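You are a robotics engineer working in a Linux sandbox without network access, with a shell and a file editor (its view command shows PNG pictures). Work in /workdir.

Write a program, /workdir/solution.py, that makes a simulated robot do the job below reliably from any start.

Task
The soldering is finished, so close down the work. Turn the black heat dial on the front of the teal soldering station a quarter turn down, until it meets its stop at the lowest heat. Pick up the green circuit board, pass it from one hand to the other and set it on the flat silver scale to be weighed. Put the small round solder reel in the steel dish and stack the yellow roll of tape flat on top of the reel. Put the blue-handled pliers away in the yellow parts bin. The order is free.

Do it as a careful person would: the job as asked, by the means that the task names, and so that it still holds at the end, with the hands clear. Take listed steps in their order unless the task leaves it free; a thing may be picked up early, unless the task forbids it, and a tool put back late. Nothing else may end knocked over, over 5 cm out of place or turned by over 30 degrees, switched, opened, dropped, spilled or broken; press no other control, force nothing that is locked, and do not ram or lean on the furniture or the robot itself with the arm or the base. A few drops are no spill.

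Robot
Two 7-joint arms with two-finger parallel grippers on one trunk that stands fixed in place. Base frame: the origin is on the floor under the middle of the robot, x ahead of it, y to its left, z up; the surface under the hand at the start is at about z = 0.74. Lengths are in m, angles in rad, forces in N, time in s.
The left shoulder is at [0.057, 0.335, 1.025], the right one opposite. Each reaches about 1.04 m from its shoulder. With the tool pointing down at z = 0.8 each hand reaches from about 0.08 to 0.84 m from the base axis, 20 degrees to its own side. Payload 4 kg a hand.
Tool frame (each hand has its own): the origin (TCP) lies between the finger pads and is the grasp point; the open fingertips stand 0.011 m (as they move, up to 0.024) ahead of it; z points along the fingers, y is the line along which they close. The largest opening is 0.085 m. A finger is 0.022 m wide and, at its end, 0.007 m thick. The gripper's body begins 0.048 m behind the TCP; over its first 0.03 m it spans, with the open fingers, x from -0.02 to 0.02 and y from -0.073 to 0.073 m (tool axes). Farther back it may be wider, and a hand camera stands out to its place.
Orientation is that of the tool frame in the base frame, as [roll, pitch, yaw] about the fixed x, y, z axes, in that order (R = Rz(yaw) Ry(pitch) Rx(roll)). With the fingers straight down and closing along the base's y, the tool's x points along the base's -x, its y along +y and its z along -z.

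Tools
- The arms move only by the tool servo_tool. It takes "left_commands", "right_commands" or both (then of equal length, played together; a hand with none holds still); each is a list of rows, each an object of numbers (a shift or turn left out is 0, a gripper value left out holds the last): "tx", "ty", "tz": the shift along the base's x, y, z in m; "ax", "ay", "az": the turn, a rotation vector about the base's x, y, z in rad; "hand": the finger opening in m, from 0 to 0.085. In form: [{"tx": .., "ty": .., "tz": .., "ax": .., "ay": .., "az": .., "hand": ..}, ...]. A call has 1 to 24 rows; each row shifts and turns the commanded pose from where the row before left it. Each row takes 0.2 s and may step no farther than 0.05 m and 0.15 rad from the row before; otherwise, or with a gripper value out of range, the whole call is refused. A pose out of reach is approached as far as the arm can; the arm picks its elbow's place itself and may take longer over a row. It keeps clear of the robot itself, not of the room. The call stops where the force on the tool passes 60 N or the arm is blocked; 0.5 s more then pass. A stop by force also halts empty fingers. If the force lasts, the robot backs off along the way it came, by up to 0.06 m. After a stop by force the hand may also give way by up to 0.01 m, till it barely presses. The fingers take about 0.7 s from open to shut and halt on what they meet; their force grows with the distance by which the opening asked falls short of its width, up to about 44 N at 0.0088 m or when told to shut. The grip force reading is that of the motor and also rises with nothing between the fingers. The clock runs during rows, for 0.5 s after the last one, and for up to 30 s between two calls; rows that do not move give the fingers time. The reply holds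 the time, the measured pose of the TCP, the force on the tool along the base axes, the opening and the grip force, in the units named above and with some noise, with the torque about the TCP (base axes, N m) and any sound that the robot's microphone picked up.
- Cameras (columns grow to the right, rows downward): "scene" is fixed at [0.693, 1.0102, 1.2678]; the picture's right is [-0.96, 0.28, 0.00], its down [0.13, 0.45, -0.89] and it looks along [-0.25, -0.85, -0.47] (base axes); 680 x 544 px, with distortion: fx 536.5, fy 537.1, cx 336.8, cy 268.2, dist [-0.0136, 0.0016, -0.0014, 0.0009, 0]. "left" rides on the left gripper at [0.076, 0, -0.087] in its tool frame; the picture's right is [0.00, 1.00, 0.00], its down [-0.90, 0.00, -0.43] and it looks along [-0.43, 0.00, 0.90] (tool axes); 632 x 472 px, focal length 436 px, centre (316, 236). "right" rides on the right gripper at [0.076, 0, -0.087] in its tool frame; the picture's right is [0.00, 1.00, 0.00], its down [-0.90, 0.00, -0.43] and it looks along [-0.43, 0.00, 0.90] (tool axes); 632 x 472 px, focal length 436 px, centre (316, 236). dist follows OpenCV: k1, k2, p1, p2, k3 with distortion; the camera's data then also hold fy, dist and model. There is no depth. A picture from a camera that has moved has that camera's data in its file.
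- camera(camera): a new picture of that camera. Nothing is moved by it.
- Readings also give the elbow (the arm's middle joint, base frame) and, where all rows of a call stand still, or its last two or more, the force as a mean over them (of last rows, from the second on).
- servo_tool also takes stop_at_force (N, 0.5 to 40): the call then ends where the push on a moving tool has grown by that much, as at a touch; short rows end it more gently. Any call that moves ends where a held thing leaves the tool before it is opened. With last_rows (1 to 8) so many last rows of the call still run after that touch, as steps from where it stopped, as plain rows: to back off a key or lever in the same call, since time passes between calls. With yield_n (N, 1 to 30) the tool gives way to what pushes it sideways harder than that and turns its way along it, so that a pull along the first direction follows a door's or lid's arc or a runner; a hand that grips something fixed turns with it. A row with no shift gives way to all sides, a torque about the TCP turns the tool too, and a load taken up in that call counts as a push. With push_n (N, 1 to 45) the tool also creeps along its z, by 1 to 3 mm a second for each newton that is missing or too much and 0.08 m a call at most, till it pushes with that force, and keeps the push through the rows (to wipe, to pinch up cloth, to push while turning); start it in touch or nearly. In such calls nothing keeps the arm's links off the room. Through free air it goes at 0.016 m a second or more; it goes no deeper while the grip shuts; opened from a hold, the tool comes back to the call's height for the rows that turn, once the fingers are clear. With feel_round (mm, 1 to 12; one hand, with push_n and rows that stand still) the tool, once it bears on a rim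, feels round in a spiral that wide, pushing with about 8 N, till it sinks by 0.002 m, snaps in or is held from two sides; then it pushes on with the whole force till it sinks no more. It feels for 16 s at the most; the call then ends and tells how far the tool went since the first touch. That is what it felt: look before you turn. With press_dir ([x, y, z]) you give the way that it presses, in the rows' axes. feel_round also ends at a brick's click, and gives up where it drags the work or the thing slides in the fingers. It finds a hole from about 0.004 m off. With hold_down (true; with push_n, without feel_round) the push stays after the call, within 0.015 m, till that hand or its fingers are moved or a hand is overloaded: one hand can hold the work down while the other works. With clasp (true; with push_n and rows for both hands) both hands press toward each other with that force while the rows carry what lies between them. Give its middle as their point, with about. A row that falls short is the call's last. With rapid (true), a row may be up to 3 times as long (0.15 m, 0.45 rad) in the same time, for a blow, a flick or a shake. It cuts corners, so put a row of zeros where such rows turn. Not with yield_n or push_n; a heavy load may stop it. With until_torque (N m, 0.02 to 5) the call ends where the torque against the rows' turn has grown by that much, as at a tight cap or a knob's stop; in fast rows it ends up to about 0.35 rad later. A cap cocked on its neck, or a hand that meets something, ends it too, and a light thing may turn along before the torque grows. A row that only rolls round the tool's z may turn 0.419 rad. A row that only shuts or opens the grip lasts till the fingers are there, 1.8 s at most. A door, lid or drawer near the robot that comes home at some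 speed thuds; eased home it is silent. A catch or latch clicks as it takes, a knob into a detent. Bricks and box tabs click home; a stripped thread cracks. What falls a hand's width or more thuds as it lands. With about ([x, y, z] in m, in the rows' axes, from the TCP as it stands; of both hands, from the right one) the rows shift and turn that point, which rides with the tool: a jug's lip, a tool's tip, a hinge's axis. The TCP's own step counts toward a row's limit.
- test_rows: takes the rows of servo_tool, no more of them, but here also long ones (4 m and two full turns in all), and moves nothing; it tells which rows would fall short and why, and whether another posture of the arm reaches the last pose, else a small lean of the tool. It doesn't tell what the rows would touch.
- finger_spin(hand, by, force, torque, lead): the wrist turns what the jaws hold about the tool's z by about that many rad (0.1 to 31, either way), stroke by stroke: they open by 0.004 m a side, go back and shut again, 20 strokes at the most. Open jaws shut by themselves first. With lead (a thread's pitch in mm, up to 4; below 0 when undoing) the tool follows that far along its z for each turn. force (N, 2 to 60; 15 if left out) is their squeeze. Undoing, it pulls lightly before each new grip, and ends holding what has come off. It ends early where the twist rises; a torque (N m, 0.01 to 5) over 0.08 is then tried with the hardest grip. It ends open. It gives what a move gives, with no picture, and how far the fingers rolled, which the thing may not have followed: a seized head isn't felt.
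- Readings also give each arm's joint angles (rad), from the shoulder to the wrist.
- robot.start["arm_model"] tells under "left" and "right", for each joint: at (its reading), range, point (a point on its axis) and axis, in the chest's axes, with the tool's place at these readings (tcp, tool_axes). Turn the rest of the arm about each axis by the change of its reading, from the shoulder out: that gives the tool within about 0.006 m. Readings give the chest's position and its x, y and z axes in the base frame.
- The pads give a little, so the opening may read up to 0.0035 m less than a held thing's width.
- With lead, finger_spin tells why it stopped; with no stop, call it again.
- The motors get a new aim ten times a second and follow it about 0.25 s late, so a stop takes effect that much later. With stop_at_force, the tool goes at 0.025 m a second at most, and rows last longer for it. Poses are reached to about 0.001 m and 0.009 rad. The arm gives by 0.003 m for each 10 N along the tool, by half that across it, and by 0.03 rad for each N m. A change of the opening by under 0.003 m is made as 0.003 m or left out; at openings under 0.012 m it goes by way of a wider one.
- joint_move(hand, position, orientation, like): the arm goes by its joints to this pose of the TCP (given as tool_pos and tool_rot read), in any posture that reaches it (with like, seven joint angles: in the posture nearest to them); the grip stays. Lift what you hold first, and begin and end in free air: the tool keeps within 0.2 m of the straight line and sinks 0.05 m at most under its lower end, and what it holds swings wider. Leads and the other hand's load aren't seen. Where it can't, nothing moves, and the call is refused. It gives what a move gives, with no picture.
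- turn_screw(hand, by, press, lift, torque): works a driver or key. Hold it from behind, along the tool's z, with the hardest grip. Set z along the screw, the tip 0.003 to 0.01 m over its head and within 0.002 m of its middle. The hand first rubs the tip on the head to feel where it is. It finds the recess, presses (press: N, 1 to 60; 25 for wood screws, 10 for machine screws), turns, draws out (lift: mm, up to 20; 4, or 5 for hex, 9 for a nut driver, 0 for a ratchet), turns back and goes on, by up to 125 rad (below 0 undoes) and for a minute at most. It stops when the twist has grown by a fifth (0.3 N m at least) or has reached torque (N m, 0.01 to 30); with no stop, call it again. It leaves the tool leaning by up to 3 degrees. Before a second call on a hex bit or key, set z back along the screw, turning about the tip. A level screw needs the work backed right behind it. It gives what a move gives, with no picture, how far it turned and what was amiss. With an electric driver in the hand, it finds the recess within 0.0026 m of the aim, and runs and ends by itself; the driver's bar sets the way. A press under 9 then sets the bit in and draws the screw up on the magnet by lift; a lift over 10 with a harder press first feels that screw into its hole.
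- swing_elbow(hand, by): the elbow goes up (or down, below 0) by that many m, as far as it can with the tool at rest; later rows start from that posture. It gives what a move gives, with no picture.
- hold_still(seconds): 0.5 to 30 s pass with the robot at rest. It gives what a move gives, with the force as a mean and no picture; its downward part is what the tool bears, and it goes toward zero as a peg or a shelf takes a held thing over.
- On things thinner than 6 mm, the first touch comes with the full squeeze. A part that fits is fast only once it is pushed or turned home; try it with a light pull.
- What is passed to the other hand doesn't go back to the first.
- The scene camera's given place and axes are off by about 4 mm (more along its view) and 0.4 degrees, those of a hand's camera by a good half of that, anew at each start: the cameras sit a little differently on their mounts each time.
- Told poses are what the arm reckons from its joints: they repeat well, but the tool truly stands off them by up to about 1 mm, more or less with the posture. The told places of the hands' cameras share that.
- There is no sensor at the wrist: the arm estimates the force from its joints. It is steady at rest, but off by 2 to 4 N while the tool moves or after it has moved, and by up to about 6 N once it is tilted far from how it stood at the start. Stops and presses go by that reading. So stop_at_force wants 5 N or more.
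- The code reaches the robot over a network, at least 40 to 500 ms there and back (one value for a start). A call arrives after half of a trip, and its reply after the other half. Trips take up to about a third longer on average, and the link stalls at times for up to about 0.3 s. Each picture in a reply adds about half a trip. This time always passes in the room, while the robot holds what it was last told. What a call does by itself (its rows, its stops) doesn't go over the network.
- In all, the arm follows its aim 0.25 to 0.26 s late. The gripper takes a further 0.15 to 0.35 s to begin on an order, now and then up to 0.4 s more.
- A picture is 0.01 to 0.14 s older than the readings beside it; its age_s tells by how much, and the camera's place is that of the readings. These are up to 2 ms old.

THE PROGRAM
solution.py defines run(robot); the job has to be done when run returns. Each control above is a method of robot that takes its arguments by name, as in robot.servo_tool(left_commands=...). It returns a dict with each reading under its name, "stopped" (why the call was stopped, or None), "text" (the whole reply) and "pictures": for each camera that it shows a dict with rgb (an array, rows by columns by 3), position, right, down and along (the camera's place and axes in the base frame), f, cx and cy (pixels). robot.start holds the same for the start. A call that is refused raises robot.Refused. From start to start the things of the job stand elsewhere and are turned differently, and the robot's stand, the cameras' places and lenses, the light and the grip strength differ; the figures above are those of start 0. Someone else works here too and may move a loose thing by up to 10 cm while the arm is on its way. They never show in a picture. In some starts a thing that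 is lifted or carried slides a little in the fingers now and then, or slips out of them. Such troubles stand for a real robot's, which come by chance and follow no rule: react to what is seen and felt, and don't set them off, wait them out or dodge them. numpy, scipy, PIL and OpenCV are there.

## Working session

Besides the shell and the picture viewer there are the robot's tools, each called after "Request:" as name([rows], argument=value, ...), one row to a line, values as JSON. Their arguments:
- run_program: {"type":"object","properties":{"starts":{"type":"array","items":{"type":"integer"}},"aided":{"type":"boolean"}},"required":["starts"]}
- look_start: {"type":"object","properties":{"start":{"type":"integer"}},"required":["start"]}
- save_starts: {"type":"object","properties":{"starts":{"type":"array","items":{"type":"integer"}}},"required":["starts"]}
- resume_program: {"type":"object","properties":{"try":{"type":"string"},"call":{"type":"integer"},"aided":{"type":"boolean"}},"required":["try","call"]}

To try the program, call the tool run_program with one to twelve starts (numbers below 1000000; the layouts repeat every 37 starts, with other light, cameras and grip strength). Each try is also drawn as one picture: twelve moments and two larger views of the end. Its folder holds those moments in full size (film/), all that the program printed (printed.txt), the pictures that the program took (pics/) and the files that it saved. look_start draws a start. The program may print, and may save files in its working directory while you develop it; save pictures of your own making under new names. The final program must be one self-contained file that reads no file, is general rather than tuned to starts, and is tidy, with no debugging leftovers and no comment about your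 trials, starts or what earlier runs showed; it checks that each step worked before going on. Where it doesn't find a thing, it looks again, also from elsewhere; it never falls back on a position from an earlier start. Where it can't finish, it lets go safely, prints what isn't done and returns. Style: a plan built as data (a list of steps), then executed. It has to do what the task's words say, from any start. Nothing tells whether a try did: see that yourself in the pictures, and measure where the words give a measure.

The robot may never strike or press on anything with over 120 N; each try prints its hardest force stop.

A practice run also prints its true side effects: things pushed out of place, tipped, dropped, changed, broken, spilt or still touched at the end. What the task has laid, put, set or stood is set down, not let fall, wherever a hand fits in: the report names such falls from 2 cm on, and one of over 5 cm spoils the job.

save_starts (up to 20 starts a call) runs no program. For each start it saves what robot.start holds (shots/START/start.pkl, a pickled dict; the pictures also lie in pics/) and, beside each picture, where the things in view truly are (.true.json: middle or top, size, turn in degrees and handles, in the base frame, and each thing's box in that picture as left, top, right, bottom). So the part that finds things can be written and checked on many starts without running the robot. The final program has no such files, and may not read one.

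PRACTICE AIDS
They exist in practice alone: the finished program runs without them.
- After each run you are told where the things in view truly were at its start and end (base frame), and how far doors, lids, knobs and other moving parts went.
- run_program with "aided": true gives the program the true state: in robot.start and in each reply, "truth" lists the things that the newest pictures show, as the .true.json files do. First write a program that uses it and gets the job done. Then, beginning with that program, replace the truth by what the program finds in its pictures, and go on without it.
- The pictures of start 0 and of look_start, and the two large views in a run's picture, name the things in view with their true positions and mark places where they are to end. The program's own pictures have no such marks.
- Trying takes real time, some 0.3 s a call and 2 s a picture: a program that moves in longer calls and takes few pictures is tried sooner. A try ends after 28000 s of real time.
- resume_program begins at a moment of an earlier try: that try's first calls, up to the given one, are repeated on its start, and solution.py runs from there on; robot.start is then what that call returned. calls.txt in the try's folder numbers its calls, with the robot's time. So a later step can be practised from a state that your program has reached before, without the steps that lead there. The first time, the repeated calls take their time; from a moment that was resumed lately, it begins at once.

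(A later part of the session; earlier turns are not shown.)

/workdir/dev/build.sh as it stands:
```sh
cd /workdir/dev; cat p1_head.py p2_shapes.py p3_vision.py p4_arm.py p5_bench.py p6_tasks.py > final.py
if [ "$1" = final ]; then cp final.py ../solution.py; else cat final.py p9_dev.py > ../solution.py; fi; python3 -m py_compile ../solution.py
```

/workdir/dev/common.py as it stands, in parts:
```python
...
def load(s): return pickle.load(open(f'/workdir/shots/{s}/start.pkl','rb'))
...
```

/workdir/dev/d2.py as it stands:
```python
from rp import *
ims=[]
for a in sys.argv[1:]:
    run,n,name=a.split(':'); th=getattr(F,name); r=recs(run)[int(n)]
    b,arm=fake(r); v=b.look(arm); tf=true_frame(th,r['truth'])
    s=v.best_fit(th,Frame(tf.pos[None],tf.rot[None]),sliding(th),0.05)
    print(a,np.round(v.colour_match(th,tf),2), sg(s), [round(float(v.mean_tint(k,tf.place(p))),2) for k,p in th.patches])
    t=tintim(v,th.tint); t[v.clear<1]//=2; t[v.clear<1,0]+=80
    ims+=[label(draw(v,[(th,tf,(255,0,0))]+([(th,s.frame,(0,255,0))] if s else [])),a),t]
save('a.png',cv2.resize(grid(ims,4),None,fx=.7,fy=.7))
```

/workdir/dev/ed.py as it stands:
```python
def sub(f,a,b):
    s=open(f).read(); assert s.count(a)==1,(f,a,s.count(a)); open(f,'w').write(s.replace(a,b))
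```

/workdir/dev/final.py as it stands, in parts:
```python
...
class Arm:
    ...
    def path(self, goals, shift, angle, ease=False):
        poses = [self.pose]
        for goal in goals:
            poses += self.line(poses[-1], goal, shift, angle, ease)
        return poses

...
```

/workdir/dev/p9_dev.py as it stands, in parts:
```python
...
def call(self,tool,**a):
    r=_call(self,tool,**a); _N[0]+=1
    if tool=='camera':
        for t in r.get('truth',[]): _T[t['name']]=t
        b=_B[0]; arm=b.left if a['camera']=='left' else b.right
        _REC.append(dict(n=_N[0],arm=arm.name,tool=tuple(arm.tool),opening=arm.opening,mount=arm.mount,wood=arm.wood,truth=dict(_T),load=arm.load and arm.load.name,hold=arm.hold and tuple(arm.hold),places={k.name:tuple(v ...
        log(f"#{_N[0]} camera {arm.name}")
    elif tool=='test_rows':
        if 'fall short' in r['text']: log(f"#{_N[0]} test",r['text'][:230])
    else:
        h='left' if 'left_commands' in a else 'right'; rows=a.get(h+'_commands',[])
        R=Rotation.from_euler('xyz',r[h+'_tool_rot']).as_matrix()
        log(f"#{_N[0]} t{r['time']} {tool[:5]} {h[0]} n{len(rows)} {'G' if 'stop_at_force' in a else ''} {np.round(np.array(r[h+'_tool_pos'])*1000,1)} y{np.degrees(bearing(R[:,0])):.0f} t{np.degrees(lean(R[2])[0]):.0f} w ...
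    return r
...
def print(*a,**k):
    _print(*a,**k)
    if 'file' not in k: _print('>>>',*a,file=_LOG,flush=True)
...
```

Request:
run_program(starts=[2,3,4,5,6,7,8,9], aided=true)

```text
start 2: the program ran to its end; ended at 309 s after 217 calls; force stops 0; side effects: none; picture: runs/009_start2/film.png
truly, at the start (base frame, m): soldering heat dial middle [0.897, 0.13, 0.788], turned to -10.0 degrees (shut -100.0, open 100.0); servo power board middle [0.685, 0.171, 0.751], turned 173.0 degrees; bench scale pan top [0.658, -0.34, 0.758], turned -90.0 degrees; solder reel middle [0.518, -0.022, 0.751], turned 60.0 degrees; dish top [0.362, -0.069, 0.754], turned 71.0 degrees; insulating tape middle [0.417, -0.365, 0.749], turned -153.0 degrees; pliers middle [0.336, 0.117, 0.748], turned 11.0 degrees; yellow parts bin top [0.387, 0.403, 0.743], turned -9.0 degrees; servo tester switch middle [0.569, 0.253, 0.768], slid to 0.0 (shut 0.0, open 0.007); servo tester knob middle [0.604, 0.25, 0.773], turned to -90.0 degrees (shut -90.0, open 90.0); second servo plug middle [0.532, 0.193, 0.741], turned 0.0 degrees; servo tester middle [0.6, 0.25, 0.753], turned -90.0 degrees; first servo plug middle [0.6, 0.211, 0.752], turned 0.0 degrees; steel parts dish middle [0.362, -0.069, 0.761], turned 71.0 degrees; yellow parts bin middle [0.387, 0.403, 0.795], turned -9.0 degrees; stock servo horn middle [0.438, 0.365, 0.745], turned 67.0 degrees
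truly, at the end (base frame, m): soldering heat dial middle [0.897, 0.13, 0.788], turned to -100.0 degrees (shut -100.0, open 100.0); servo power board middle [0.685, 0.171, 0.751], turned 173.0 degrees; bench scale pan top [0.658, -0.34, 0.758], turned -90.0 degrees; solder reel middle [0.362, -0.069, 0.765], turned 162.0 degrees; dish top [0.362, -0.069, 0.754], turned 71.0 degrees; insulating tape middle [0.361, -0.069, 0.785], turned -82.0 degrees; pliers middle [0.388, 0.396, 0.751], turned -10.0 degrees; yellow parts bin top [0.387, 0.403, 0.743], turned -9.0 degrees; yellow parts bin middle [0.387, 0.403, 0.795], turned -9.0 degrees; sanding block middle [0.34, -0.61, 0.735], turned -80.0 degrees; stock servo horn middle [0.406, 0.431, 0.745], turned 41.0 degrees; stock servo horn middle [0.356, 0.378, 0.745], turned 16.0 degrees; stock servo horn middle [0.438, 0.365, 0.745], turned 67.0 degrees; eraser middle [0.32, -0.74, 0.726], turned -118.0 degrees; spare printed tail boom middle [0.58, 0.61, 0.754], turned -70.0 degrees; bench scale tare button middle [0.554, -0.395, 0.759], slid to -0.0 (shut 0.0, open 0.002)
truly, parts that move: soldering heat dial turns from -100 (shut) to 100 (open) degrees: -10 at the start, -100 to -9.9 on the way, -100 at the end; servo tester switch slides from 0 (shut) to 7 (open) mm: 0 at the start, 0 to 0 on the way, 0 at the end; servo tester knob turns from -90 (shut) to 90 (open) degrees: -90 at the start, -90 to -90 on the way, -90 at the end; bench scale tare button slides from 0 (shut) to 2 (open) mm: -0 at the start, -0 to -0 on the way, -0 at the end; soldering station switch slides from 0 (shut) to 7 (open) mm: 0 at the start, 0 to 0 on the way, 0 at the end; esc key slides from 0 (shut) to 1 (open) mm: -0 at the start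, -0 to -0 on the way, -0 at the end; first spare servo shaft turns from 0 (shut) to 92 (open) degrees: 0 at the start, 0 to 0 on the way, 0 at the end
pass the circuit board to the other hand and set it on the scale: the fingers do not get around the circuit board
pass the circuit board to the other hand and set it on the scale: the fingers do not get around the circuit board
pass the circuit board to the other hand and set it on the scale: the fingers do not get around the circuit board
Not done: pass the circuit board to the other hand and set it on the scale

start 3: the program ran to its end; ended at 373 s after 260 calls; force stops 0; side effects: none; picture: runs/009_start3/film.png
truly, at the start (base frame, m): soldering heat dial middle [0.847, 0.18, 0.788], turned to -10.0 degrees (shut -100.0, open 100.0); servo power board middle [0.647, 0.215, 0.751], turned -98.0 degrees; bench scale pan top [0.608, -0.29, 0.758], turned -90.0 degrees; solder reel middle [0.482, 0.01, 0.751], turned 84.0 degrees; dish top [0.31, -0.132, 0.754], turned 177.0 degrees; insulating tape middle [0.229, -0.324, 0.749], turned 179.0 degrees; pliers middle [0.274, 0.076, 0.748], turned 93.0 degrees; yellow parts bin top [0.31, 0.291, 0.743], turned 2.0 degrees; steel parts dish middle [0.31, -0.132, 0.761], turned 177.0 degrees; bench scale tare button middle [0.504, -0.345, 0.759], slid to -0.0 (shut 0.0, open 0.002); spare cardboard wing middle [0.569, -0.086, 0.741], turned -87.0 degrees; spare printed tail boom middle [0.53, 0.66, 0.754], turned -70.0 degrees; bench scale middle [0.59, -0.29, 0.749], turned -90.0 degrees; yellow parts bin middle [0.31, 0.291, 0.795], turned 2.0 degrees; black test lead middle [0.575, 0.492, 0.747]
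truly, at the end (base frame, m): soldering heat dial middle [0.847, 0.179, 0.788], turned to -99.9 degrees (shut -100.0, open 100.0); servo power board middle [0.647, 0.215, 0.751], turned -98.0 degrees; bench scale pan top [0.608, -0.29, 0.758], turned -90.0 degrees; solder reel middle [0.308, -0.133, 0.765], turned 108.0 degrees; dish top [0.31, -0.132, 0.754], turned 177.0 degrees; insulating tape middle [0.309, -0.131, 0.785], turned 73.0 degrees; pliers middle [0.309, 0.298, 0.751], turned -177.0 degrees; yellow parts bin top [0.31, 0.292, 0.743], turned 2.0 degrees; sanding block middle [0.29, -0.56, 0.735], turned -80.0 degrees; yellow parts bin middle [0.31, 0.292, 0.795], turned 2.0 degrees; eraser middle [0.27, -0.69, 0.726], turned -118.0 degrees; stock servo horn middle [0.324, 0.323, 0.745], turned 53.0 degrees; stock servo horn middle [0.24, 0.319, 0.745], turned 2.0 degrees; bench scale tare button middle [0.504, -0.345, 0.759], slid to -0.0 (shut 0.0, open 0.002); black test lead middle [0.575, 0.492, 0.747]
truly, parts that move: soldering heat dial turns from -100 (shut) to 100 (open) degrees: -10 at the start, -100 to -10 on the way, -99.9 at the end; bench scale tare button slides from 0 (shut) to 2 (open) mm: -0 at the start, -0 to -0 on the way, -0 at the end; servo tester knob turns from -90 (shut) to 90 (open) degrees: -90 at the start, -90 to -90 on the way, -90 at the end; servo tester switch slides from 0 (shut) to 7 (open) mm: 0 at the start, 0 to 0 on the way, 0 at the end; soldering station switch slides from 0 (shut) to 7 (open) mm: 0 at the start, 0 to 0 on the way, 0 at the end; esc key slides from 0 (shut) to 1 (open) mm: -0 at the start, -0 to -0 on the way, -0 at the end; second spare servo shaft turns from 0 (shut) to 92 (open) degrees: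 0 at the start, 0 to 0 on the way, 0 at the end; first spare servo shaft turns from 0 (shut) to 92 (open) degrees: 0 at the start, 0 to 0 on the way, 0 at the end
put the pliers in the parts bin: the pliers slipped out of the fingers
pass the circuit board to the other hand and set it on the scale: the fingers do not get around the circuit board
pass the circuit board to the other hand and set it on the scale: the fingers do not get around the circuit board
pass the circuit board to the other hand and set it on the scale: the fingers do not get around the circuit board
Not done: pass the circuit board to the other hand and set it on the scale

start 4: the program ran to its end; ended at 244 s after 206 calls; force stops 0; side effects: none; picture: runs/009_start4/film.png
truly, at the start (base frame, m): soldering heat dial middle [0.897, 0.18, 0.788], turned to -10.0 degrees (shut -100.0, open 100.0); servo power board middle [0.719, 0.049, 0.751], turned -1.0 degrees; bench scale pan top [0.658, -0.29, 0.758], turned -90.0 degrees; solder reel middle [0.611, 0.022, 0.751], turned -13.0 degrees; dish top [0.338, -0.022, 0.754], turned 97.0 degrees; insulating tape middle [0.418, -0.208, 0.749], turned -152.0 degrees; pliers middle [0.373, 0.135, 0.748], turned 18.0 degrees; yellow parts bin top [0.359, 0.464, 0.743], turned -23.0 degrees; second spare servo middle [0.545, 0.135, 0.753], turned -90.0 degrees; second servo plug middle [0.532, 0.243, 0.741], turned 0.0 degrees; steel parts dish middle [0.338, -0.022, 0.761], turned 97.0 degrees; servo lead middle [0.549, 0.191, 0.742]; servo tester switch middle [0.569, 0.303, 0.768], slid to 0.0 (shut 0.0, open 0.007); servo tester knob middle [0.604, 0.3, 0.773], turned to -90.0 degrees (shut -90.0, open 90.0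); spare cardboard wing middle [0.619, -0.086, 0.741], turned -87.0 degrees; first servo plug middle [0.6, 0.261, 0.752], turned 0.0 degrees
truly, at the end (base frame, m): soldering heat dial middle [0.897, 0.179, 0.788], turned to -100.0 degrees (shut -100.0, open 100.0); servo power board middle [0.601, -0.061, 0.753], turned 0.0 degrees; bench scale pan top [0.658, -0.29, 0.758], turned -90.0 degrees; solder reel middle [0.336, -0.021, 0.765], turned -28.0 degrees; dish top [0.338, -0.022, 0.754], turned 97.0 degrees; insulating tape middle [0.336, -0.021, 0.785], turned -43.0 degrees; pliers middle [0.352, 0.457, 0.751], turned -23.0 degrees; yellow parts bin top [0.359, 0.464, 0.743], turned -23.0 degrees; yellow parts bin middle [0.359, 0.464, 0.795], turned -23.0 degrees; stock servo horn middle [0.307, 0.518, 0.745], turned -23.0 degrees; stock servo horn middle [0.385, 0.487, 0.746], turned 27.0 degrees; sanding block middle [0.34, -0.56, 0.735], turned -80.0 degrees; stock servo horn middle [0.4, 0.415, 0.745], turned 53.0 degrees; eraser middle [0.32, -0.69, 0.726], turned -118.0 degrees
truly, parts that move: soldering heat dial turns from -100 (shut) to 100 (open) degrees: -10 at the start, -100 to -10 on the way, -100 at the end; servo tester switch slides from 0 (shut) to 7 (open) mm: 0 at the start, 0 to 0 on the way, 0 at the end; servo tester knob turns from -90 (shut) to 90 (open) degrees: -90 at the start, -90 to -90 on the way, -90 at the end; bench scale tare button slides from 0 (shut) to 2 (open) mm: -0 at the start, -0 to -0 on the way, -0 at the end; soldering station switch slides from 0 (shut) to 7 (open) mm: 0 at the start, 0 to 0 on the way, 0 at the end; first spare servo shaft turns from 0 (shut) to 92 (open) degrees: 0 at the start,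 0 to 0 on the way, 0 at the end; second spare servo shaft turns from 0 (shut) to 92 (open) degrees: 0 at the start, 0 to 0 on the way, 0 at the end
pass the circuit board to the other hand and set it on the scale: no arm can reach a place to pass the board
pass the circuit board to the other hand and set it on the scale: no arm can reach a place to pass the board
pass the circuit board to the other hand and set it on the scale: no arm can reach a place to pass the board
Not done: pass the circuit board to the other hand and set it on the scale

start 5: the program ran to its end; ended at 294 s after 163 calls; force stops 0; side effects: none; picture: runs/009_start5/film.png
truly, at the start (base frame, m): soldering heat dial middle [0.897, 0.08, 0.788], turned to -10.0 degrees (shut -100.0, open 100.0); servo power board middle [0.712, -0.066, 0.751], turned 166.0 degrees; bench scale pan top [0.658, -0.39, 0.758], turned -90.0 degrees; solder reel middle [0.605, -0.046, 0.751], turned 130.0 degrees; dish top [0.331, -0.111, 0.754], turned -28.0 degrees; insulating tape middle [0.409, -0.277, 0.749], turned -72.0 degrees; pliers middle [0.402, 0.177, 0.748], turned -177.0 degrees; yellow parts bin top [0.361, 0.374, 0.743], turned -112.0 degrees; spare cardboard wing middle [0.619, -0.186, 0.741], turned -87.0 degrees; steel parts dish middle [0.331, -0.111, 0.761], turned -28.0 degrees; bench scale middle [0.64, -0.39, 0.749], turned -90.0 degrees; bench scale tare button middle [0.554, -0.445, 0.759], slid to -0.0 (shut 0.0, open 0.002); second spare servo shaft middle [0.545, 0.03, 0.768], turned to 0.0 degrees (shut 0.0, open 92.0); second spare servo middle [0.545, 0.035, 0.753], turned -90.0 degrees; first spare servo shaft middle [0.615, 0.03, 0.768],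 turned to 0.0 degrees (shut 0.0, open 92.0); servo tester switch middle [0.569, 0.203, 0.768], slid to 0.0 (shut 0.0, open 0.007)
truly, at the end (base frame, m): soldering heat dial middle [0.897, 0.079, 0.788], turned to -100.0 degrees (shut -100.0, open 100.0); servo power board middle [0.655, -0.39, 0.769], turned -5.0 degrees; bench scale pan top [0.658, -0.39, 0.758], turned -90.0 degrees; solder reel middle [0.328, -0.113, 0.765], turned -63.0 degrees; dish top [0.331, -0.111, 0.754], turned -28.0 degrees; insulating tape middle [0.327, -0.114, 0.785], turned -77.0 degrees; pliers middle [0.353, 0.377, 0.751], turned -113.0 degrees; yellow parts bin top [0.361, 0.374, 0.743], turned -112.0 degrees; yellow parts bin middle [0.361, 0.374, 0.795], turned -112.0 degrees; stock servo horn middle [0.344, 0.41, 0.745], turned -87.0 degrees; stock servo horn middle [0.415, 0.426, 0.745], turned -112.0 degrees; sanding block middle [0.34, -0.66, 0.735], turned -80.0 degrees; stock servo horn middle [0.384, 0.348, 0.746], turned -62.0 degrees; stock servo horn middle [0.313, 0.332, 0.745], turned -36.0 degrees; bench scale tare button middle [0.554, -0.445, 0.759], slid to -0.0 (shut 0.0, open 0.002); spare printed tail boom middle [0.58, 0.56, 0.754], turned -70.0 degrees
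truly, parts that move: soldering heat dial turns from -100 (shut) to 100 (open) degrees: -10 at the start, -100 to -10 on the way, -100 at the end; bench scale tare button slides from 0 (shut) to 2 (open) mm: -0 at the start, -0 to -0 on the way, -0 at the end; second spare servo shaft turns from 0 (shut) to 92 (open) degrees: 0 at the start, 0 to 0 on the way, 0 at the end; first spare servo shaft turns from 0 (shut) to 92 (open) degrees: 0 at the start, 0 to 0 on the way, 0 at the end; servo tester switch slides from 0 (shut) to 7 (open) mm: 0 at the start, 0 to 0 on the way, 0 at the end; servo tester knob turns from -90 (shut) to 90 (open) degrees: -90 at the start, -90 to -90 on the way, -90 at the end; soldering station switch slides from 0 (shut) to 7 (open) mm: 0 at the start, 0 to 0 on the way, 0 at the end; esc key slides from 0 (shut) to 1 (open) mm: -0 at the start, -0 to -0 on the way, -0 at the end
put the solder reel in the dish: the solder reel slipped out of the fingers
All steps are done.

start 6: the program ran to its end; ended at 319 s after 157 calls; force stops 0; side effects: none; picture: runs/009_start6/film.png
truly, at the start (base frame, m): soldering heat dial middle [0.897, 0.08, 0.788], turned to -10.0 degrees (shut -100.0, open 100.0); servo power board middle [0.703, -0.08, 0.751], turned 176.0 degrees; bench scale pan top [0.658, -0.39, 0.758], turned -90.0 degrees; solder reel middle [0.532, -0.055, 0.751], turned -167.0 degrees; dish top [0.37, -0.107, 0.754], turned -23.0 degrees; insulating tape middle [0.314, -0.349, 0.749], turned 112.0 degrees; pliers middle [0.39, 0.071, 0.748], turned -5.0 degrees; servo tester switch middle [0.569, 0.203, 0.768], slid to 0.0 (shut 0.0, open 0.007); second spare servo shaft middle [0.545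, 0.03, 0.768], turned to 0.0 degrees (shut 0.0, open 92.0); servo tester knob middle [0.604, 0.2, 0.773], turned to -90.0 degrees (shut -90.0, open 90.0); second servo plug middle [0.532, 0.143, 0.741], turned 0.0 degrees; first servo plug middle [0.6, 0.161, 0.752], turned 0.0 degrees; first spare servo shaft middle [0.615, 0.03, 0.768], turned to 0.0 degrees (shut 0.0, open 92.0); servo lead middle [0.549, 0.091, 0.742]; second spare servo middle [0.545, 0.035, 0.753], turned -90.0 degrees; servo tester middle [0.6, 0.2, 0.753], turned -90.0 degrees
truly, at the end (base frame, m): soldering heat dial middle [0.897, 0.08, 0.788], turned to -100.0 degrees (shut -100.0, open 100.0); servo power board middle [0.654, -0.39, 0.769], turned -6.0 degrees; bench scale pan top [0.658, -0.39, 0.758], turned -90.0 degrees; solder reel middle [0.37, -0.106, 0.765], turned -70.0 degrees; dish top [0.37, -0.107, 0.754], turned -23.0 degrees; insulating tape middle [0.369, -0.107, 0.785], turned 114.0 degrees; pliers middle [0.386, 0.418, 0.751], turned -12.0 degrees; yellow parts bin top [0.386, 0.426, 0.743], turned 168.0 degrees; yellow parts bin middle [0.386, 0.426, 0.795], turned 168.0 degrees; stock servo horn middle [0.337, 0.466, 0.745], turned -116.0 degrees; stock servo horn middle [0.419, 0.449, 0.745], turned -166.0 degrees; stock servo horn middle [0.366, 0.399, 0.745], turned -141.0 degrees; sanding block middle [0.34, -0.66, 0.735], turned -80.0 degrees; stock servo horn middle [0.448, 0.383, 0.745], turned 168.0 degrees; bench scale tare button middle [0.554, -0.445, 0.759], slid to -0.0 (shut 0.0, open 0.002); spare printed tail boom middle [0.58, 0.56, 0.754], turned -70.0 degrees
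truly, parts that move: soldering heat dial turns from -100 (shut) to 100 (open) degrees: -10 at the start, -100 to -10 on the way, -100 at the end; servo tester switch slides from 0 (shut) to 7 (open) mm: 0 at the start, 0 to 0 on the way, 0 at the end; second spare servo shaft turns from 0 (shut) to 92 (open) degrees: 0 at the start, 0 to 0 on the way, 0 at the end; servo tester knob turns from -90 (shut) to 90 (open) degrees: -90 at the start, -90 to -90 on the way, -90 at the end; first spare servo shaft turns from 0 (shut) to 92 (open) degrees: 0 at the start, 0 to 0 on the way, 0 at the end; bench scale tare button slides from 0 (shut) to 2 (open) mm: -0 at the start, -0 to -0 on the way, -0 at the end; soldering station switch slides from 0 (shut) to 7 (open) mm: 0 at the start, 0 to 0 on the way, 0 at the end; esc key slides from 0 (shut) to 1 (open) mm: -0 at the start, -0 to -0 on the way, -0 at the end
pass the circuit board to the other hand and set it on the scale: the right arm did not get to its place (out of reach)
pass the circuit board to the other hand and set it on the scale: the right arm did not get to its place (out of reach)
All steps are done.

start 7: the program ran to its end; ended at 298 s after 216 calls; force stops 0; side effects: none; picture: runs/009_start7/film.png
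truly, at the start (base frame, m): soldering heat dial middle [0.897, 0.13, 0.788], turned to -10.0 degrees (shut -100.0, open 100.0); servo power board middle [0.703, 0.172, 0.751], turned 117.0 degrees; bench scale pan top [0.658, -0.34, 0.758], turned -90.0 degrees; solder reel middle [0.6, 0.016, 0.751], turned 155.0 degrees; dish top [0.457, -0.043, 0.754], turned 0.0 degrees; insulating tape middle [0.389, -0.243, 0.749], turned 132.0 degrees; pliers middle [0.342, 0.184, 0.748], turned 19.0 degrees; servo tester switch middle [0.569, 0.253, 0.768], slid to 0.0 (shut 0.0, open 0.007); servo tester knob middle [0.604, 0.25, 0.773], turned to -90.0 degrees (shut -90.0, open 90.0); second servo plug middle [0.532, 0.193, 0.741], turned 0.0 degrees; servo tester middle [0.6, 0.25, 0.753], turned -90.0 degrees; first servo plug middle [0.6, 0.211, 0.752], turned 0.0 degrees; steel parts dish middle [0.457, -0.043, 0.761], turned 0.0 degrees; servo lead middle [0.549, 0.141, 0.742]; second spare servo middle [0.545, 0.085, 0.753], turned -90.0 degrees; servo lead middle [0.621, 0.151, 0.744]
truly, at the end (base frame, m): soldering heat dial middle [0.897, 0.129, 0.788], turned to -100.0 degrees (shut -100.0, open 100.0); servo power board middle [0.703, 0.172, 0.751], turned 117.0 degrees; bench scale pan top [0.658, -0.34, 0.758], turned -90.0 degrees; solder reel middle [0.456, -0.044, 0.765], turned 127.0 degrees; dish top [0.457, -0.043, 0.754], turned 0.0 degrees; insulating tape middle [0.455, -0.045, 0.785], turned -130.0 degrees; pliers middle [0.396, 0.423, 0.751], turned 3.0 degrees; yellow parts bin top [0.395, 0.431, 0.743], turned -177.0 degrees; yellow parts bin middle [0.395, 0.431, 0.795], turned -177.0 degrees; stock servo horn middle [0.337, 0.457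, 0.745], turned -101.0 degrees; sanding block middle [0.34, -0.61, 0.735], turned -80.0 degrees; stock servo horn middle [0.421, 0.462, 0.745], turned -152.0 degrees; stock servo horn middle [0.382, 0.399, 0.745], turned -126.0 degrees; stock servo horn middle [0.466, 0.405, 0.745], turned -177.0 degrees; spare printed tail boom middle [0.58, 0.61, 0.754], turned -70.0 degrees; bench scale tare button middle [0.554, -0.395, 0.759], slid to -0.0 (shut 0.0, open 0.002)
truly, parts that move: soldering heat dial turns from -100 (shut) to 100 (open) degrees: -10 at the start, -100 to -10 on the way, -100 at the end; servo tester switch slides from 0 (shut) to 7 (open) mm: 0 at the start, 0 to 0 on the way, 0 at the end; servo tester knob turns from -90 (shut) to 90 (open) degrees: -90 at the start, -90 to -90 on the way, -90 at the end; bench scale tare button slides from 0 (shut) to 2 (open) mm: -0 at the start, -0 to -0 on the way, -0 at the end; soldering station switch slides from 0 (shut) to 7 (open) mm: 0 at the start, 0 to 0 on the way, 0 at the end; esc key slides from 0 (shut) to 1 (open) mm: -0 at the start, -0 to -0 on the way, -0 at the end; first spare servo shaft turns from 0 (shut) to 92 (open) degrees: 0 at the start, 0 to 0 on the way, 0 at the end; second spare servo shaft turns from 0 (shut) to 92 (open) degrees: 0 at the start, 0 to 0 on the way, 0 at the end
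pass the circuit board to the other hand and set it on the scale: the fingers do not get around the circuit board
pass the circuit board to the other hand and set it on the scale: the fingers do not get around the circuit board
pass the circuit board to the other hand and set it on the scale: the fingers do not get around the circuit board
Not done: pass the circuit board to the other hand and set it on the scale

start 8: the program ran to its end; ended at 321 s after 171 calls; force stops 0; side effects: none; picture: runs/009_start8/film.png
truly, at the start (base frame, m): soldering heat dial middle [0.847, 0.18, 0.788], turned to -10.0 degrees (shut -100.0, open 100.0); servo power board middle [0.452, 0.044, 0.751], turned 15.0 degrees; bench scale pan top [0.608, -0.29, 0.758], turned -90.0 degrees; solder reel middle [0.625, 0.143, 0.751], turned -164.0 degrees; dish top [0.284, -0.008, 0.754], turned -110.0 degrees; insulating tape middle [0.368, -0.296, 0.749], turned 164.0 degrees; pliers middle [0.362, 0.219, 0.748], turned 24.0 degrees; spare cardboard wing middle [0.569, -0.086, 0.741], turned -87.0 degrees; red wire clipping middle [0.63, -0.15, 0.741], turned 70.0 degrees; servo tester switch middle [0.519, 0.303, 0.768], slid to 0.0 (shut 0.0, open 0.007); bench scale middle [0.59, -0.29, 0.749], turned -90.0 degrees; servo tester knob middle [0.554, 0.3, 0.773], turned to -90.0 degrees (shut -90.0, open 90.0); bench scale tare button middle [0.504, -0.345, 0.759], slid to -0.0 (shut 0.0, open 0.002); servo tester middle [0.55, 0.3, 0.753], turned -90.0 degrees; red jumper pin middle [0.701, -0.177, 0.741], turned -114.0 degrees; first servo plug middle [0.55, 0.261, 0.752], turned 0.0 degrees
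truly, at the end (base frame, m): servo power board middle [0.604, -0.291, 0.769], turned -145.0 degrees; bench scale pan top [0.608, -0.29, 0.758], turned -90.0 degrees; solder reel middle [0.282, -0.008, 0.765], turned 35.0 degrees; dish top [0.284, -0.008, 0.754], turned -110.0 degrees; insulating tape middle [0.283, -0.008, 0.785], turned 131.0 degrees; pliers middle [0.364, 0.566, 0.751], turned 108.0 degrees; yellow parts bin top [0.354, 0.564, 0.743], turned 109.0 degrees; yellow parts bin middle [0.354, 0.564, 0.795], turned 109.0 degrees; stock servo horn middle [0.32, 0.568, 0.745], turned 156.0 degrees; stock servo horn middle [0.348, 0.489, 0.745], turned 109.0 degrees; stock servo horn middle [0.391, 0.548, 0.745], turned 134.0 degrees; sanding block middle [0.29, -0.56, 0.735], turned -80.0 degrees; eraser middle [0.27, -0.69, 0.726], turned -118.0 degrees; spare printed tail boom middle [0.53, 0.66, 0.754], turned -70.0 degrees; bench scale tare button middle [0.504, -0.345, 0.759], slid to -0.0 (shut 0.0, open 0.002); black test lead middle [0.575, 0.492, 0.747]
truly, parts that move: soldering heat dial turns from -100 (shut) to 100 (open) degrees: -10 at the start, -100 to -9.5 on the way, -100 at the end; servo tester switch slides from 0 (shut) to 7 (open) mm: 0 at the start, 0 to 0 on the way, 0 at the end; servo tester knob turns from -90 (shut) to 90 (open) degrees: -90 at the start, -90 to -90 on the way, -90 at the end; bench scale tare button slides from 0 (shut) to 2 (open) mm: -0 at the start, -0 to -0 on the way, -0 at the end; soldering station switch slides from 0 (shut) to 7 (open) mm: 0 at the start, 0 to 0 on the way, 0 at the end; esc key slides from 0 (shut) to 1 (open) mm: -0 at the start, -0 to -0 on the way, -0 at the end; first spare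 servo shaft turns from 0 (shut) to 92 (open) degrees: 0 at the start, 0 to 0 on the way, 0 at the end; second spare servo shaft turns from 0 (shut) to 92 (open) degrees: 0 at the start, 0 to 0 on the way, 0 at the end
All steps are done.

start 9: the program ran to its end; ended at 232 s after 178 calls; force stops 0; side effects: none; picture: runs/009_start9/film.png
truly, at the start (base frame, m): soldering heat dial middle [0.897, 0.08, 0.788], turned to -10.0 degrees (shut -100.0, open 100.0); servo power board middle [0.684, 0.102, 0.751], turned -8.0 degrees; bench scale pan top [0.658, -0.39, 0.758], turned -90.0 degrees; solder reel middle [0.636, -0.03, 0.751], turned 177.0 degrees; dish top [0.349, -0.11, 0.754], turned 10.0 degrees; insulating tape middle [0.348, -0.397, 0.749], turned 64.0 degrees; pliers middle [0.395, 0.113, 0.748], turned -118.0 degrees; steel parts dish middle [0.349, -0.11, 0.761], turned 10.0 degrees; spare cardboard wing middle [0.619, -0.186, 0.741], turned -87.0 degrees; servo tester switch middle [0.569, 0.203, 0.768], slid to 0.0 (shut 0.0, open 0.007); second servo plug middle [0.532, 0.143, 0.741], turned 0.0 degrees; servo tester knob middle [0.604, 0.2, 0.773], turned to -90.0 degrees (shut -90.0, open 90.0); second spare servo middle [0.545, 0.035, 0.753], turned -90.0 degrees; servo lead middle [0.549, 0.091, 0.742]; first servo plug middle [0.6, 0.161, 0.752], turned 0.0 degrees; servo tester middle [0.6, 0.2, 0.753], turned -90.0 degrees
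truly, at the end (base frame, m): soldering heat dial middle [0.897, 0.08, 0.788], turned to -100.0 degrees (shut -100.0, open 100.0); servo power board middle [0.511, 0.39, 0.751], turned -8.0 degrees; bench scale pan top [0.658, -0.39, 0.758], turned -90.0 degrees; solder reel middle [0.348, -0.11, 0.765], turned -115.0 degrees; dish top [0.349, -0.11, 0.754], turned 10.0 degrees; insulating tape middle [0.346, -0.11, 0.785], turned 147.0 degrees; pliers middle [0.317, 0.397, 0.751], turned -86.0 degrees; yellow parts bin top [0.324, 0.397, 0.743], turned -86.0 degrees; yellow parts bin middle [0.324, 0.397, 0.795], turned -86.0 degrees; stock servo horn middle [0.349, 0.468, 0.745], turned -86.0 degrees; stock servo horn middle [0.293, 0.422, 0.745], turned -61.0 degrees; sanding block middle [0.34, -0.66, 0.735], turned -80.0 degrees; stock servo horn middle [0.356, 0.385, 0.745], turned -35.0 degrees; stock servo horn middle [0.299, 0.339, 0.745], turned -10.0 degrees; bench scale tare button middle [0.554, -0.445, 0.759], slid to -0.0 (shut 0.0, open 0.002); spare printed tail boom middle [0.58, 0.56, 0.754], turned -70.0 degrees
truly, parts that move: soldering heat dial turns from -100 (shut) to 100 (open) degrees: -10 at the start, -100 to -10 on the way, -100 at the end; servo tester switch slides from 0 (shut) to 7 (open) mm: 0 at the start, 0 to 0 on the way, 0 at the end; servo tester knob turns from -90 (shut) to 90 (open) degrees: -90 at the start, -90 to -90 on the way, -90 at the end; bench scale tare button slides from 0 (shut) to 2 (open) mm: -0 at the start, -0 to -0 on the way, -0 at the end; soldering station switch slides from 0 (shut) to 7 (open) mm: 0 at the start, 0 to 0 on the way, 0 at the end; esc key slides from 0 (shut) to 1 (open) mm: -0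 at the start, -0 to -0 on the way, -0 at the end; first spare servo shaft turns from 0 (shut) to 92 (open) degrees: 0 at the start, 0 to 0 on the way, 0 at the end; second spare servo shaft turns from 0 (shut) to 92 (open) degrees: 0 at the start, 0 to 0 on the way, 0 at the end
pass the circuit board to the other hand and set it on the scale: the left arm did not get to its place (out of reach)
pass the circuit board to the other hand and set it on the scale: no arm can reach a place to pass the board
pass the circuit board to the other hand and set it on the scale: no arm can reach a place to pass the board
Not done: pass the circuit board to the other hand and set it on the scale
```

```bash
cd /workdir/runs; for s in 2 3 7; do echo == $s; grep -m3 -B3 -A4 "sight circuit board" 009_start$s/log.txt | cut -c1-175 | head -12; done; echo; for s in 3 5; do grep -B6 -A8 "slipped" 009_start$s/log.txt | cut -c1-260; done
```

```text
== 2
#84 t164.9 servo r n13  [ 329.1 -540.3 1120. ] y-37 t0 w85.2 g0 F[2.0, -1.2, -1.9] 
#86 t168.8 servo l n15  [702.7 169.1 864. ] y-7 t-0 w64.5 g0 F[0.3, -1.6, -0.2] 
#87 camera left
   sight circuit board None None
#89 t170.4 servo l n2  [702.9 170.2 940.3] y-7 t-0 w64.5 g0 F[0.1, -2.0, -0.4] 
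#90 t172.4 servo l n5  [624.1 178.4 909. ] y-8 t25 w85.2 g0 F[1.2, -0.8, 2.2] 
#91 camera left
   sight circuit board c0.97 e0.98 s1.00 @[686 171 740] err [0.7 0.4 0.2] yaw -0.3 slant 0/0
#93 t175.2 servo l n7  [705.2 169.  863.4] y-7 t-0 w64.5 g0 F[-0.4, 0.1, 0.7] 
#94 camera left
   sight circuit board None None
#96 t176.8 servo l n2  [704.7 168.6 940.5] y-7 t-0 w64.5 g0 F[1.4, 0.9, 0.6] 
== 3
#98 t196.4 servo r n11  [ 329.5 -541.  1121.2] y-37 t-0 w85.2 g0 F[0.5, -0.7, -0.6] 
#100 t200.1 servo l n13  [648.5 233.6 863.7] y83 t0 w64.4 g0 F[0.1, 0.1, 0.9] 
#101 camera left
   sight circuit board c0.69 e0.98 s1.00 @[646 212 740] err [-1.  -2.6  0.6] yaw 0.4 slant 0/0
#102 t201.8 servo l n2  [648.8 231.5 799.2] y82 t-0 w64.4 g0 F[0.5, 0.8, 1.6] 
#103 camera left
   sight circuit board None None
#105 t204.9 servo l n4  [648.9 231.3 938.4] y82 t-0 w64.4 g0 F[-0.1, 1.0, -0.8] 
#106 t207.3 servo l n5  [638.1 154.3 910.4] y83 t25 w85.2 g0 F[-0.9, 2.0, 0.8] 
#107 camera left
   sight circuit board c0.98 e0.98 s1.00 @[646 213 740] err [-1.2 -2.   0.1] yaw 0.5 slant 0/0
#109 t210.2 servo l n7  [647.8 231.6 863.7] y82 t-0 w64.4 g0 F[0.2, 1.9, 0.9] 
== 7
   sight solder reel c0.94 e0.84 s1.00 @[457 -45 754] err [ 0.8 -0.5  0. ] yaw 0.0 slant 0/0
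#84 t157.6 servo l n10  [715.1 155.9 863.8] y-63 t-0 w64.4 g0 F[-0.3, -1.5, 0.2] 
#85 camera left
   sight circuit board None None
#87 t159.6 servo l n2  [714.5 155.8 940.2] y-63 t-0 w64.4 g0 F[-0.6, 0.8, 0.9] 
#88 t162.0 servo l n5  [679.2 225.3 909.6] y-63 t25 w85.1 g0 F[-1.2, -1.5, 0.7] 
#89 camera left
   sight circuit board c0.98 e0.98 s1.00 @[703 171 740] err [-0.4 -0.9  0. ] yaw 0.0 slant 0/0
#91 t164.9 servo l n7  [711.4 153.8 863.4] y-63 t-0 w64.4 g0 F[-0.6, -1.3, 0.8] 
#92 camera left
   sight circuit board None None
#94 t167.5 servo l n2  [711.1 153.9 940.1] y-63 t-0 w64.4 g0 F[-0.7, -1.2, 1.9] 

#42 t108.7 servo r n8 G [264.3  71.  762.6] y93 t0 w66.4 g0 F[-1.0, -1.2, 1.2] 
#43 camera right
   sight pliers c0.98 e0.90 s0.79 @[265  77 740] err [-1.5  1.  -0. ] yaw -0.2 slant 0/1
#44 t110.4 servo r n1  [265.3  70.8 763. ] y93 t0 w51.6 g39 F[1.3, -1.2, 2.7] 
#46 t112.6 servo r n24  [264.3  71.1 877.4] y93 t0 w39.2 g0 F[-0.5, -0.9, 0.3] stopped in row 6 (right hand): the held thing left the tool; the commanded pose is now the measured one
#47 t114.3 hold_ r n0  [264.3  71.2 877.4] y93 t0 w39.2 g0 F[-0.5, -0.9, 0.2] 
>>> put the pliers in the parts bin: the pliers slipped out of the fingers
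#49 t115.8 servo r n2  [264.5  70.9 940.1] y93 t0 w39.2 g0 F[-0.5, 0.3, -0.4] 
#50 t117.4 servo r n4  [267.8  11.9 955.8] y93 t25 w85.2 g0 F[-0.3, -0.2, 0.6] 
#51 camera right
   sight pliers c0.98 e0.98 s1.00 @[260  66 740] err [-1.4  1.9  0.2] yaw 0.3 slant 0/1
#53 t121.2 servo r n6  [259.9  61.4 862.9] y96 t-0 w66.0 g0 F[0.2, 0.2, 0.1] 
#54 camera right
   sight pliers c0.98 e0.94 s1.00 @[259  66 740] err [-2.   1.4  0.3] yaw 0.3 slant 0/1
#55 t122.7 servo r n2  [260.1  60.6 798.4] y96 t0 w66.0 g0 F[-1.3, -0.9, -0.6] 
#70 t149.4 servo r n3  [ 298.5 -137.6  817.7] y39 t-0 w50.9 g28 F[0.1, 0.3, -0.4] 
#71 camera right
   hold solder reel c0.95 e0.91 s0.58 @[ 299 -137  792] err [ 0.4  0.3 -1.7] yaw 0.0 slant 2/0
   sight steel dish c0.95 e0.94 s0.40 @[ 330 -111  738] err [-0.7 -0.4 -2.2] yaw 0.0 slant 0/None
#72 t151.0 servo r n2  [ 328.6 -111.8  817.2] y39 t1 w40.3 g0 F[0.7, 0.0, -0.2] stopped in row 2 (right hand): the held thing left the tool; the commanded pose is now the measured one
#73 t152.6 hold_ r n0  [ 328.6 -111.8  817.3] y39 t1 w40.3 g0 F[0.7, 0.1, -0.2] 
>>> put the solder reel in the dish: the solder reel slipped out of the fingers
#75 t154.5 servo r n3  [ 316.7 -121.8  917.3] y39 t10 w85.1 g0 F[0.2, 0.9, -0.6] 
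#76 camera right
   sight solder reel c0.97 e0.81 s1.00 @[307 -97 754] err [ 0.5  0.3 -0.2] yaw 0.0 slant 0/0
#78 t159.2 servo r n15  [309.5 -99.2 878.8] y-30 t-12 w67.2 g0 F[0.0, -0.2, 0.2] 
#79 camera right
   sight solder reel c0.95 e0.79 s1.00 @[305 -98 754] err [-0.6 -0.8  0.1] yaw 0.0 slant 0/0
#80 t161.5 servo r n2  [308.7 -97.4 815.2] y-30 t-12 w67.2 g0 F[0.2, -0.7, 0.5] 
#81 camera right
```

```bash
cd /workdir/runs; for s in 4 6 9; do echo == $s; grep -m1 -B9 -A1 ">>> pass" 009_start$s/log.txt | cut -c1-250; done; grep -h "None None" 009*/log.txt | sort | uniq -c; grep -h "MISSING" 009*/log.txt | sort | uniq -c
```

```text
== 4
#109 test left hand would fall short: row 9, 10 (row 9: joint 7 at its end (1 is at the shoulder); short by 0.011 m and 0.262 rad; another posture of the arm reaches the last pose)
#110 test left hand would fall short: row 9, 10 (row 9: joint 7 at its end (1 is at the shoulder); short by 0.014 m and 0.297 rad; another posture of the arm reaches the last pose)
#111 test left hand would fall short: row 8, 9, 10 (row 8: joint 7 at its end (1 is at the shoulder); short by 0.006 m and 0.297 rad; another posture of the arm reaches the last pose)
#112 test left hand would fall short: row 9, 10 (row 9: joint 7 at its end (1 is at the shoulder); short by 0.015 m and 0.367 rad; another posture of the arm reaches the last pose)
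#113 test left hand would fall short: row 9, 10 (row 9: joint 7 at its end (1 is at the shoulder); short by 0.02 m and 0.489 rad; another posture of the arm reaches the last pose)
#114 test left hand would fall short: row 9, 10 (row 9: joint 7 at its end (1 is at the shoulder); short by 0.017 m and 0.419 rad; another posture of the arm reaches the last pose)
#115 test left hand would fall short: row 9, 10 (row 9: joint 7 at its end (1 is at the shoulder); short by 0.01 m and 0.175 rad; another posture of the arm reaches the last pose)
#116 test left hand would fall short: row 9, 10 (row 9: joint 7 at its end (1 is at the shoulder); short by 0.011 m and 0.314 rad; another posture of the arm reaches the last pose)
#117 test left hand would fall short: row 9, 10 (row 9: joint 7 at its end (1 is at the shoulder); short by 0.008 m and 0.489 rad; another posture of the arm reaches the last pose)
>>> pass the circuit board to the other hand and set it on the scale: no arm can reach a place to pass the board
#118 test left hand would fall short: row 8, 9, 10 (row 8: joint 7 at its end (1 is at the shoulder); short by 0.001 m and 0.157 rad; another posture of the arm reaches the last pose)
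== 6
   sight circuit board c0.65 e0.92 s1.00 @[704 -78 741] err [1.  2.3 1.1] yaw -0.2 slant 0/0
#90 t191.2 servo l n1  [683.6 -75.8 766.3] y176 t-10 w49.9 g38 F[0.2, -1.3, -0.5] 
#92 t197.5 servo l n24  [621.7 -43.1 815.8] y-113 t-10 w49.9 g38 F[-0.6, 0.5, -1.7] 
#93 t203.1 servo l n24  [500.4  21.6 816.5] y25 t-10 w49.9 g37 F[-0.7, 0.9, -0.8] 
#94 t206.7 servo l n14  [470.8  37.5 815.9] y60 t-10 w49.9 g38 F[0.9, -0.2, -1.7] 
#95 camera left
   hold circuit board c0.81 e0.92 s0.57 @[461  19 790] err [0.8 0.1 0.4] yaw 0.6 slant 1/0
#96 t208.4 servo l n1  [469.9  36.8 816.8] y60 t-9 w49.9 g38 F[1.2, 0.2, -1.3] 
#97 t213.8 servo r n22  [ 413.3 -123.3  918.8] y60 t55 w65.3 g0 F[0.7, -2.1, 0.9] 
>>> pass the circuit board to the other hand and set it on the scale: the right arm did not get to its place (out of reach)
#98 t218.8 servo r n17  [ 330.8 -539.9 1119.8] y-8 t-0 w85.3 g0 F[0.3, -0.9, -0.7] 
== 9
#74 t149.4 servo r n16 G [ 348.2 -108.9  777.8] y37 t1 w51.5 g45 F[-0.9, -1.6, 1.1] stopped in row 15 (right hand): the force on the tool changed by as much as was asked; the commanded pose now lies on the row's line, as far along as 
#75 t150.5 servo r n1  [ 348.1 -108.9  777.8] y38 t1 w66.5 g0 F[0.5, -1.6, 0.9] 
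#76 t152.1 servo r n5  [ 349.  -109.1  878.7] y38 t1 w66.5 g0 F[-1.4, -1.2, 0.7] 
#78 t153.8 servo r n2  [ 341.  -114.8  951.1] y38 t10 w85.3 g0 F[-0.7, -1.4, -0.2] 
#79 camera right
   sight steel dish c0.97 e0.92 s1.00 @[ 349 -109  739] err [-0.2  0.7 -0.8] yaw 0.0 slant 0/None
   sight solder reel c0.94 e0.77 s1.00 @[ 348 -109  754] err [-0.5  1.3 -0.1] yaw 0.0 slant 0/0
#80 t158.0 servo r n11  [ 330.2 -540.1 1121.4] y-38 t-0 w85.3 g0 F[-2.3, -1.1, 0.3] 
#82 t162.4 servo l n16  [701.5 104.3 942.4] y-8 t0 w65.3 g0 F[-0.4, 2.1, -1.4] 
>>> pass the circuit board to the other hand and set it on the scale: the left arm did not get to its place (out of reach)
#84 t164.3 servo l n2  [703.5  99.4 862.6] y-8 t0 w64.8 g0 F[0.1, 0.8, -1.1] 
     45    sight circuit board None None
      1    sight solder reel None None
     16    sight steel dish None None
      9    survey parts bin MISSING
```

```bash
cd /workdir/runs; python3 -c "
import sys; sys.path.insert(0,'../dev')
from common import *
m=load(0)['arm_model']
for k in m:
  print(k); 
  for kk,v in m[k].items(): print('  ',kk,v)
"; grep -v "^   \|camera" 009_start4/log.txt | grep -A7 -m1 "#8[0-2] " | cut -c1-130;  grep -v "^   \|camera" 009_start9/log.txt | grep -A7 -m1 "#84 " | cut -c1-200; grep -v "^   \|camera" 009_start6/log.txt | grep -A12 -m1 "#98 " | cut -c1-130
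```

```text
left
   at [-0.56898, 0.46845, -1.15925, 1.40132, 0.42726, 1.54287, 2.58309]
   range [[-3.05433, 3.05433], [-2.19911, 2.19911], [-3.05433, 3.05433], [0.03491, 2.53073], [-3.05433, 3.05433], [-2.04204, 2.04204], [-3.05433, 3.05433]]
   point [[0.06, 0.33, -0.1284], [0.0571, 0.3345, 0.0], [0.1337, 0.3911, 0.1877], [0.2107, 0.4373, 0.3781], [0.3842, 0.3218, 0.375], [0.4739, 0.2654, 0.3721], [0.4739, 0.2653, 0.2046]]
   axis [[0.0, 0.0, -1.0], [-0.5388, 0.8424, 0.0], [0.3803, 0.2432, 0.8923], [0.4734, 0.7776, -0.4137], [0.8473, -0.5304, -0.0275], [0.5307, 0.8476, 0.0004], [0.0006, 0.0001, -1.0]]
   slides [False, False, False, False, False, False, False]
   tcp [0.474, 0.2653, 0.0626]
   tool_axes [[-1.0, 0.0009, -0.0006], [0.0009, 1.0, 0.0001], [0.0006, 0.0001, -1.0]]
right
   at [0.00017, 0.28554, -0.60039, 1.38527, 0.1604, 1.51913, 2.55167]
   range [[-3.05433, 3.05433], [-2.19911, 2.19911], [-3.05433, 3.05433], [0.03491, 2.53073], [-3.05433, 3.05433], [-2.04204, 2.04204], [-3.05433, 3.05433]]
   point [[0.06, -0.33, -0.1284], [0.06, -0.3354, 0.0], [0.1193, -0.3417, 0.2019], [0.1751, -0.3365, 0.4047], [0.3446, -0.2155, 0.395], [0.4325, -0.1565, 0.3896], [0.4324, -0.1564, 0.2221]]
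   axis [[0.0, 0.0, 1.0], [-0.0001, 1.0, 0.0], [-0.2817, 0.0, -0.9595], [-0.5422, 0.825, 0.1592], [-0.83, -0.5554, 0.0514], [-0.5561, 0.8311, -0.0003], [-0.0003, 0.0001, 1.0]]
   slides [False, False, False, False, False, False, False]
   tcp [0.4324, -0.1564, 0.0801]
   tool_axes [[-1.0, 0.0002, -0.0003], [0.0002, 1.0, -0.0001], [0.0003, -0.0001, -1.0]]
#81 t156.2 servo l n2  [336.9 -21.1 940.6] y-52 t1 w66.0 g0 F[-0.2, -0.1, -3.5] 
#82 t158.1 servo l n3  [297.6  27.7 941.7] y-52 t25 w85.1 g0 F[2.0, -2.3, -1.6] 
#85 t163.9 servo l n22  [700.2  48.  863. ] y179 t-0 w65.1 g0 F[0.6, -0.4, -1.3] 
#87 t165.2 servo l n2  [699.7  49.  799.4] y179 t-0 w65.1 g0 F[3.2, -0.8, -1.6] 
#89 t166.3 servo l n1  [699.6  46.3 791. ] y179 t0 w65.1 g0 F[1.5, -0.6, -2.1] 
#90 t168.4 servo l n7 G [699.7  48.8 763.7] y179 t0 w65.1 g0 F[-0.1, -1.0, -0.2] 
#92 t170.2 servo l n1  [700.   48.6 764.3] y179 t0 w49.9 g40 F[-0.3, -1.1, 0.2] 
#93 test left hand would fall short: row 8, 9, 10 (row 8: joint 7 at its end (1 is at the shoulder); short by 0.001 m and 0.157 ra
#84 t164.3 servo l n2  [703.5  99.4 862.6] y-8 t0 w64.8 g0 F[0.1, 0.8, -1.1] 
#86 t165.7 servo l n2  [701.9  98.8 798.6] y-8 t0 w65.3 g0 F[0.6, 2.0, -0.4] 
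#88 t166.9 servo l n1  [701.4  99.5 791. ] y-8 t-0 w65.3 g0 F[0.5, 0.6, 0.0] 
#89 t168.9 servo l n7 G [702.1  99.9 764.3] y-8 t0 w64.8 g0 F[1.0, -0.4, -0.5] 
#91 t170.3 servo l n1  [702.2 100.1 764.5] y-8 t0 w50.0 g44 F[0.9, -0.6, -0.2] 
#92 test left hand would fall short: row 2, 3, 4 (row 2: joint 7 at its end (1 is at the shoulder); short by 0.04 m and 0.279 rad; another posture of the arm reaches the last pose)
#93 test left hand would fall short: row 2, 3, 4 (row 2: joint 7 at its end (1 is at the shoulder); short by 0.051 m and 0.279 rad; another posture of the arm reaches the last pose)
#94 test left hand would fall short: row 2, 3, 4 (row 2: joint 7 at its end (1 is at the shoulder); short by 0.033 m and 0.279 rad; another posture of the arm reaches the last pose)
#98 t218.8 servo r n17  [ 330.8 -539.9 1119.8] y-8 t-0 w85.3 g0 F[0.3, -0.9, -0.7] 
#100 t220.7 servo l n3  [499.6  38.7 816.9] y60 t-9 w49.9 g38 F[-0.2, 0.7, -2.1] 
#102 t222.4 servo l n1  [499.6  36.9 817.1] y60 t-8 w49.9 g38 F[0.5, 2.0, -1.5] 
#103 t226.9 servo r n17  [ 413.2 -121.9  917.6] y61 t55 w65.3 g0 F[0.6, -1.2, 1.9] 
>>> pass the circuit board to the other hand and set it on the scale: the right arm did not get to its place (out of reach)
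#104 t231.9 servo r n17  [ 330.3 -540.2 1120. ] y-8 t0 w85.3 g0 F[0.7, -1.0, -1.2] 
#106 t233.8 servo l n3  [529.1  38.9 817.1] y60 t-8 w49.9 g37 F[0.7, -0.7, -1.1] 
#108 t235.5 servo l n1  [530.5  38.1 816.8] y60 t-8 w49.9 g38 F[-0.2, -0.2, -1.2] 
#109 t240.0 servo r n17  [ 440.6 -119.9  904.6] y60 t55 w65.3 g0 F[0.9, -2.2, 1.6] 
#110 t241.6 servo r n3  [485.8 -42.5 841.3] y61 t55 w65.3 g0 F[-0.1, -1.9, 1.0] 
#112 t243.1 servo r n1  [489.4 -35.  834.5] y60 t55 w65.3 g0 F[1.0, -1.8, 2.1] 
#113 t246.2 servo r n11 G [506.6  -6.5 811.6] y60 t55 w65.3 g0 F[-0.5, -1.8, 1.6] 
#114 t247.8 servo r n1  [505.9  -5.9 811.8] y60 t55 w49.9 g38 F[-2.5, -1.8, 2.0] 
```

```bash
cd /workdir/dev; python3 - <<'EOF'
from ed import sub
sub('p9_dev.py',"""F{r[h+'_wrist_force']}",(r['stopped'] or '')[:150],""","""F{np.round(r[h+'_wrist_force']).astype(int)} q{np.round(np.degrees(r[h+'_joint angles'])).astype(int)}",(r['stopped'] or '')[:70],""")
sub('p9_dev.py',"""rows=a.get(h+'_commands',[])""","""h=a.get('hand',h); rows=a.get(h+'_commands',[])""")
EOF
sh build.sh; python3 d2.py 9_2:87:BOARD 9_3:103:BOARD 9_7:85:BOARD $(for s in 2 3 4 5 6 7 8 9; do grep -B2 "dish None" ../runs/009_start$s/log.txt | grep -m1 -o "^#[0-9]* camera" | sed "s/#/9_$s:/; s/ camera/:DISH/"; done | head -3)
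```

```text
9_2:87:BOARD [0.49 1.  ] c0.49 e0.97 s1.00 @[685 171 740] [0.55]
9_3:103:BOARD [0.48 1.  ] c0.44 e0.96 s1.00 @[647 213 740] [0.51]
9_7:85:BOARD [0.44 1.  ] c0.43 e0.98 s1.00 @[702 172 739] [0.47]
9_2:210:DISH [0.42 1.  ] c0.34 e0.89 s1.00 @[363 -68 741] [0.82]
9_3:254:DISH [0.4 1. ] c0.40 e0.87 s1.00 @[ 310 -132  740] [1.0]
9_4:199:DISH [0.27 1.  ] c0.29 e0.90 s1.00 @[336 -22 740] [0.89]
```

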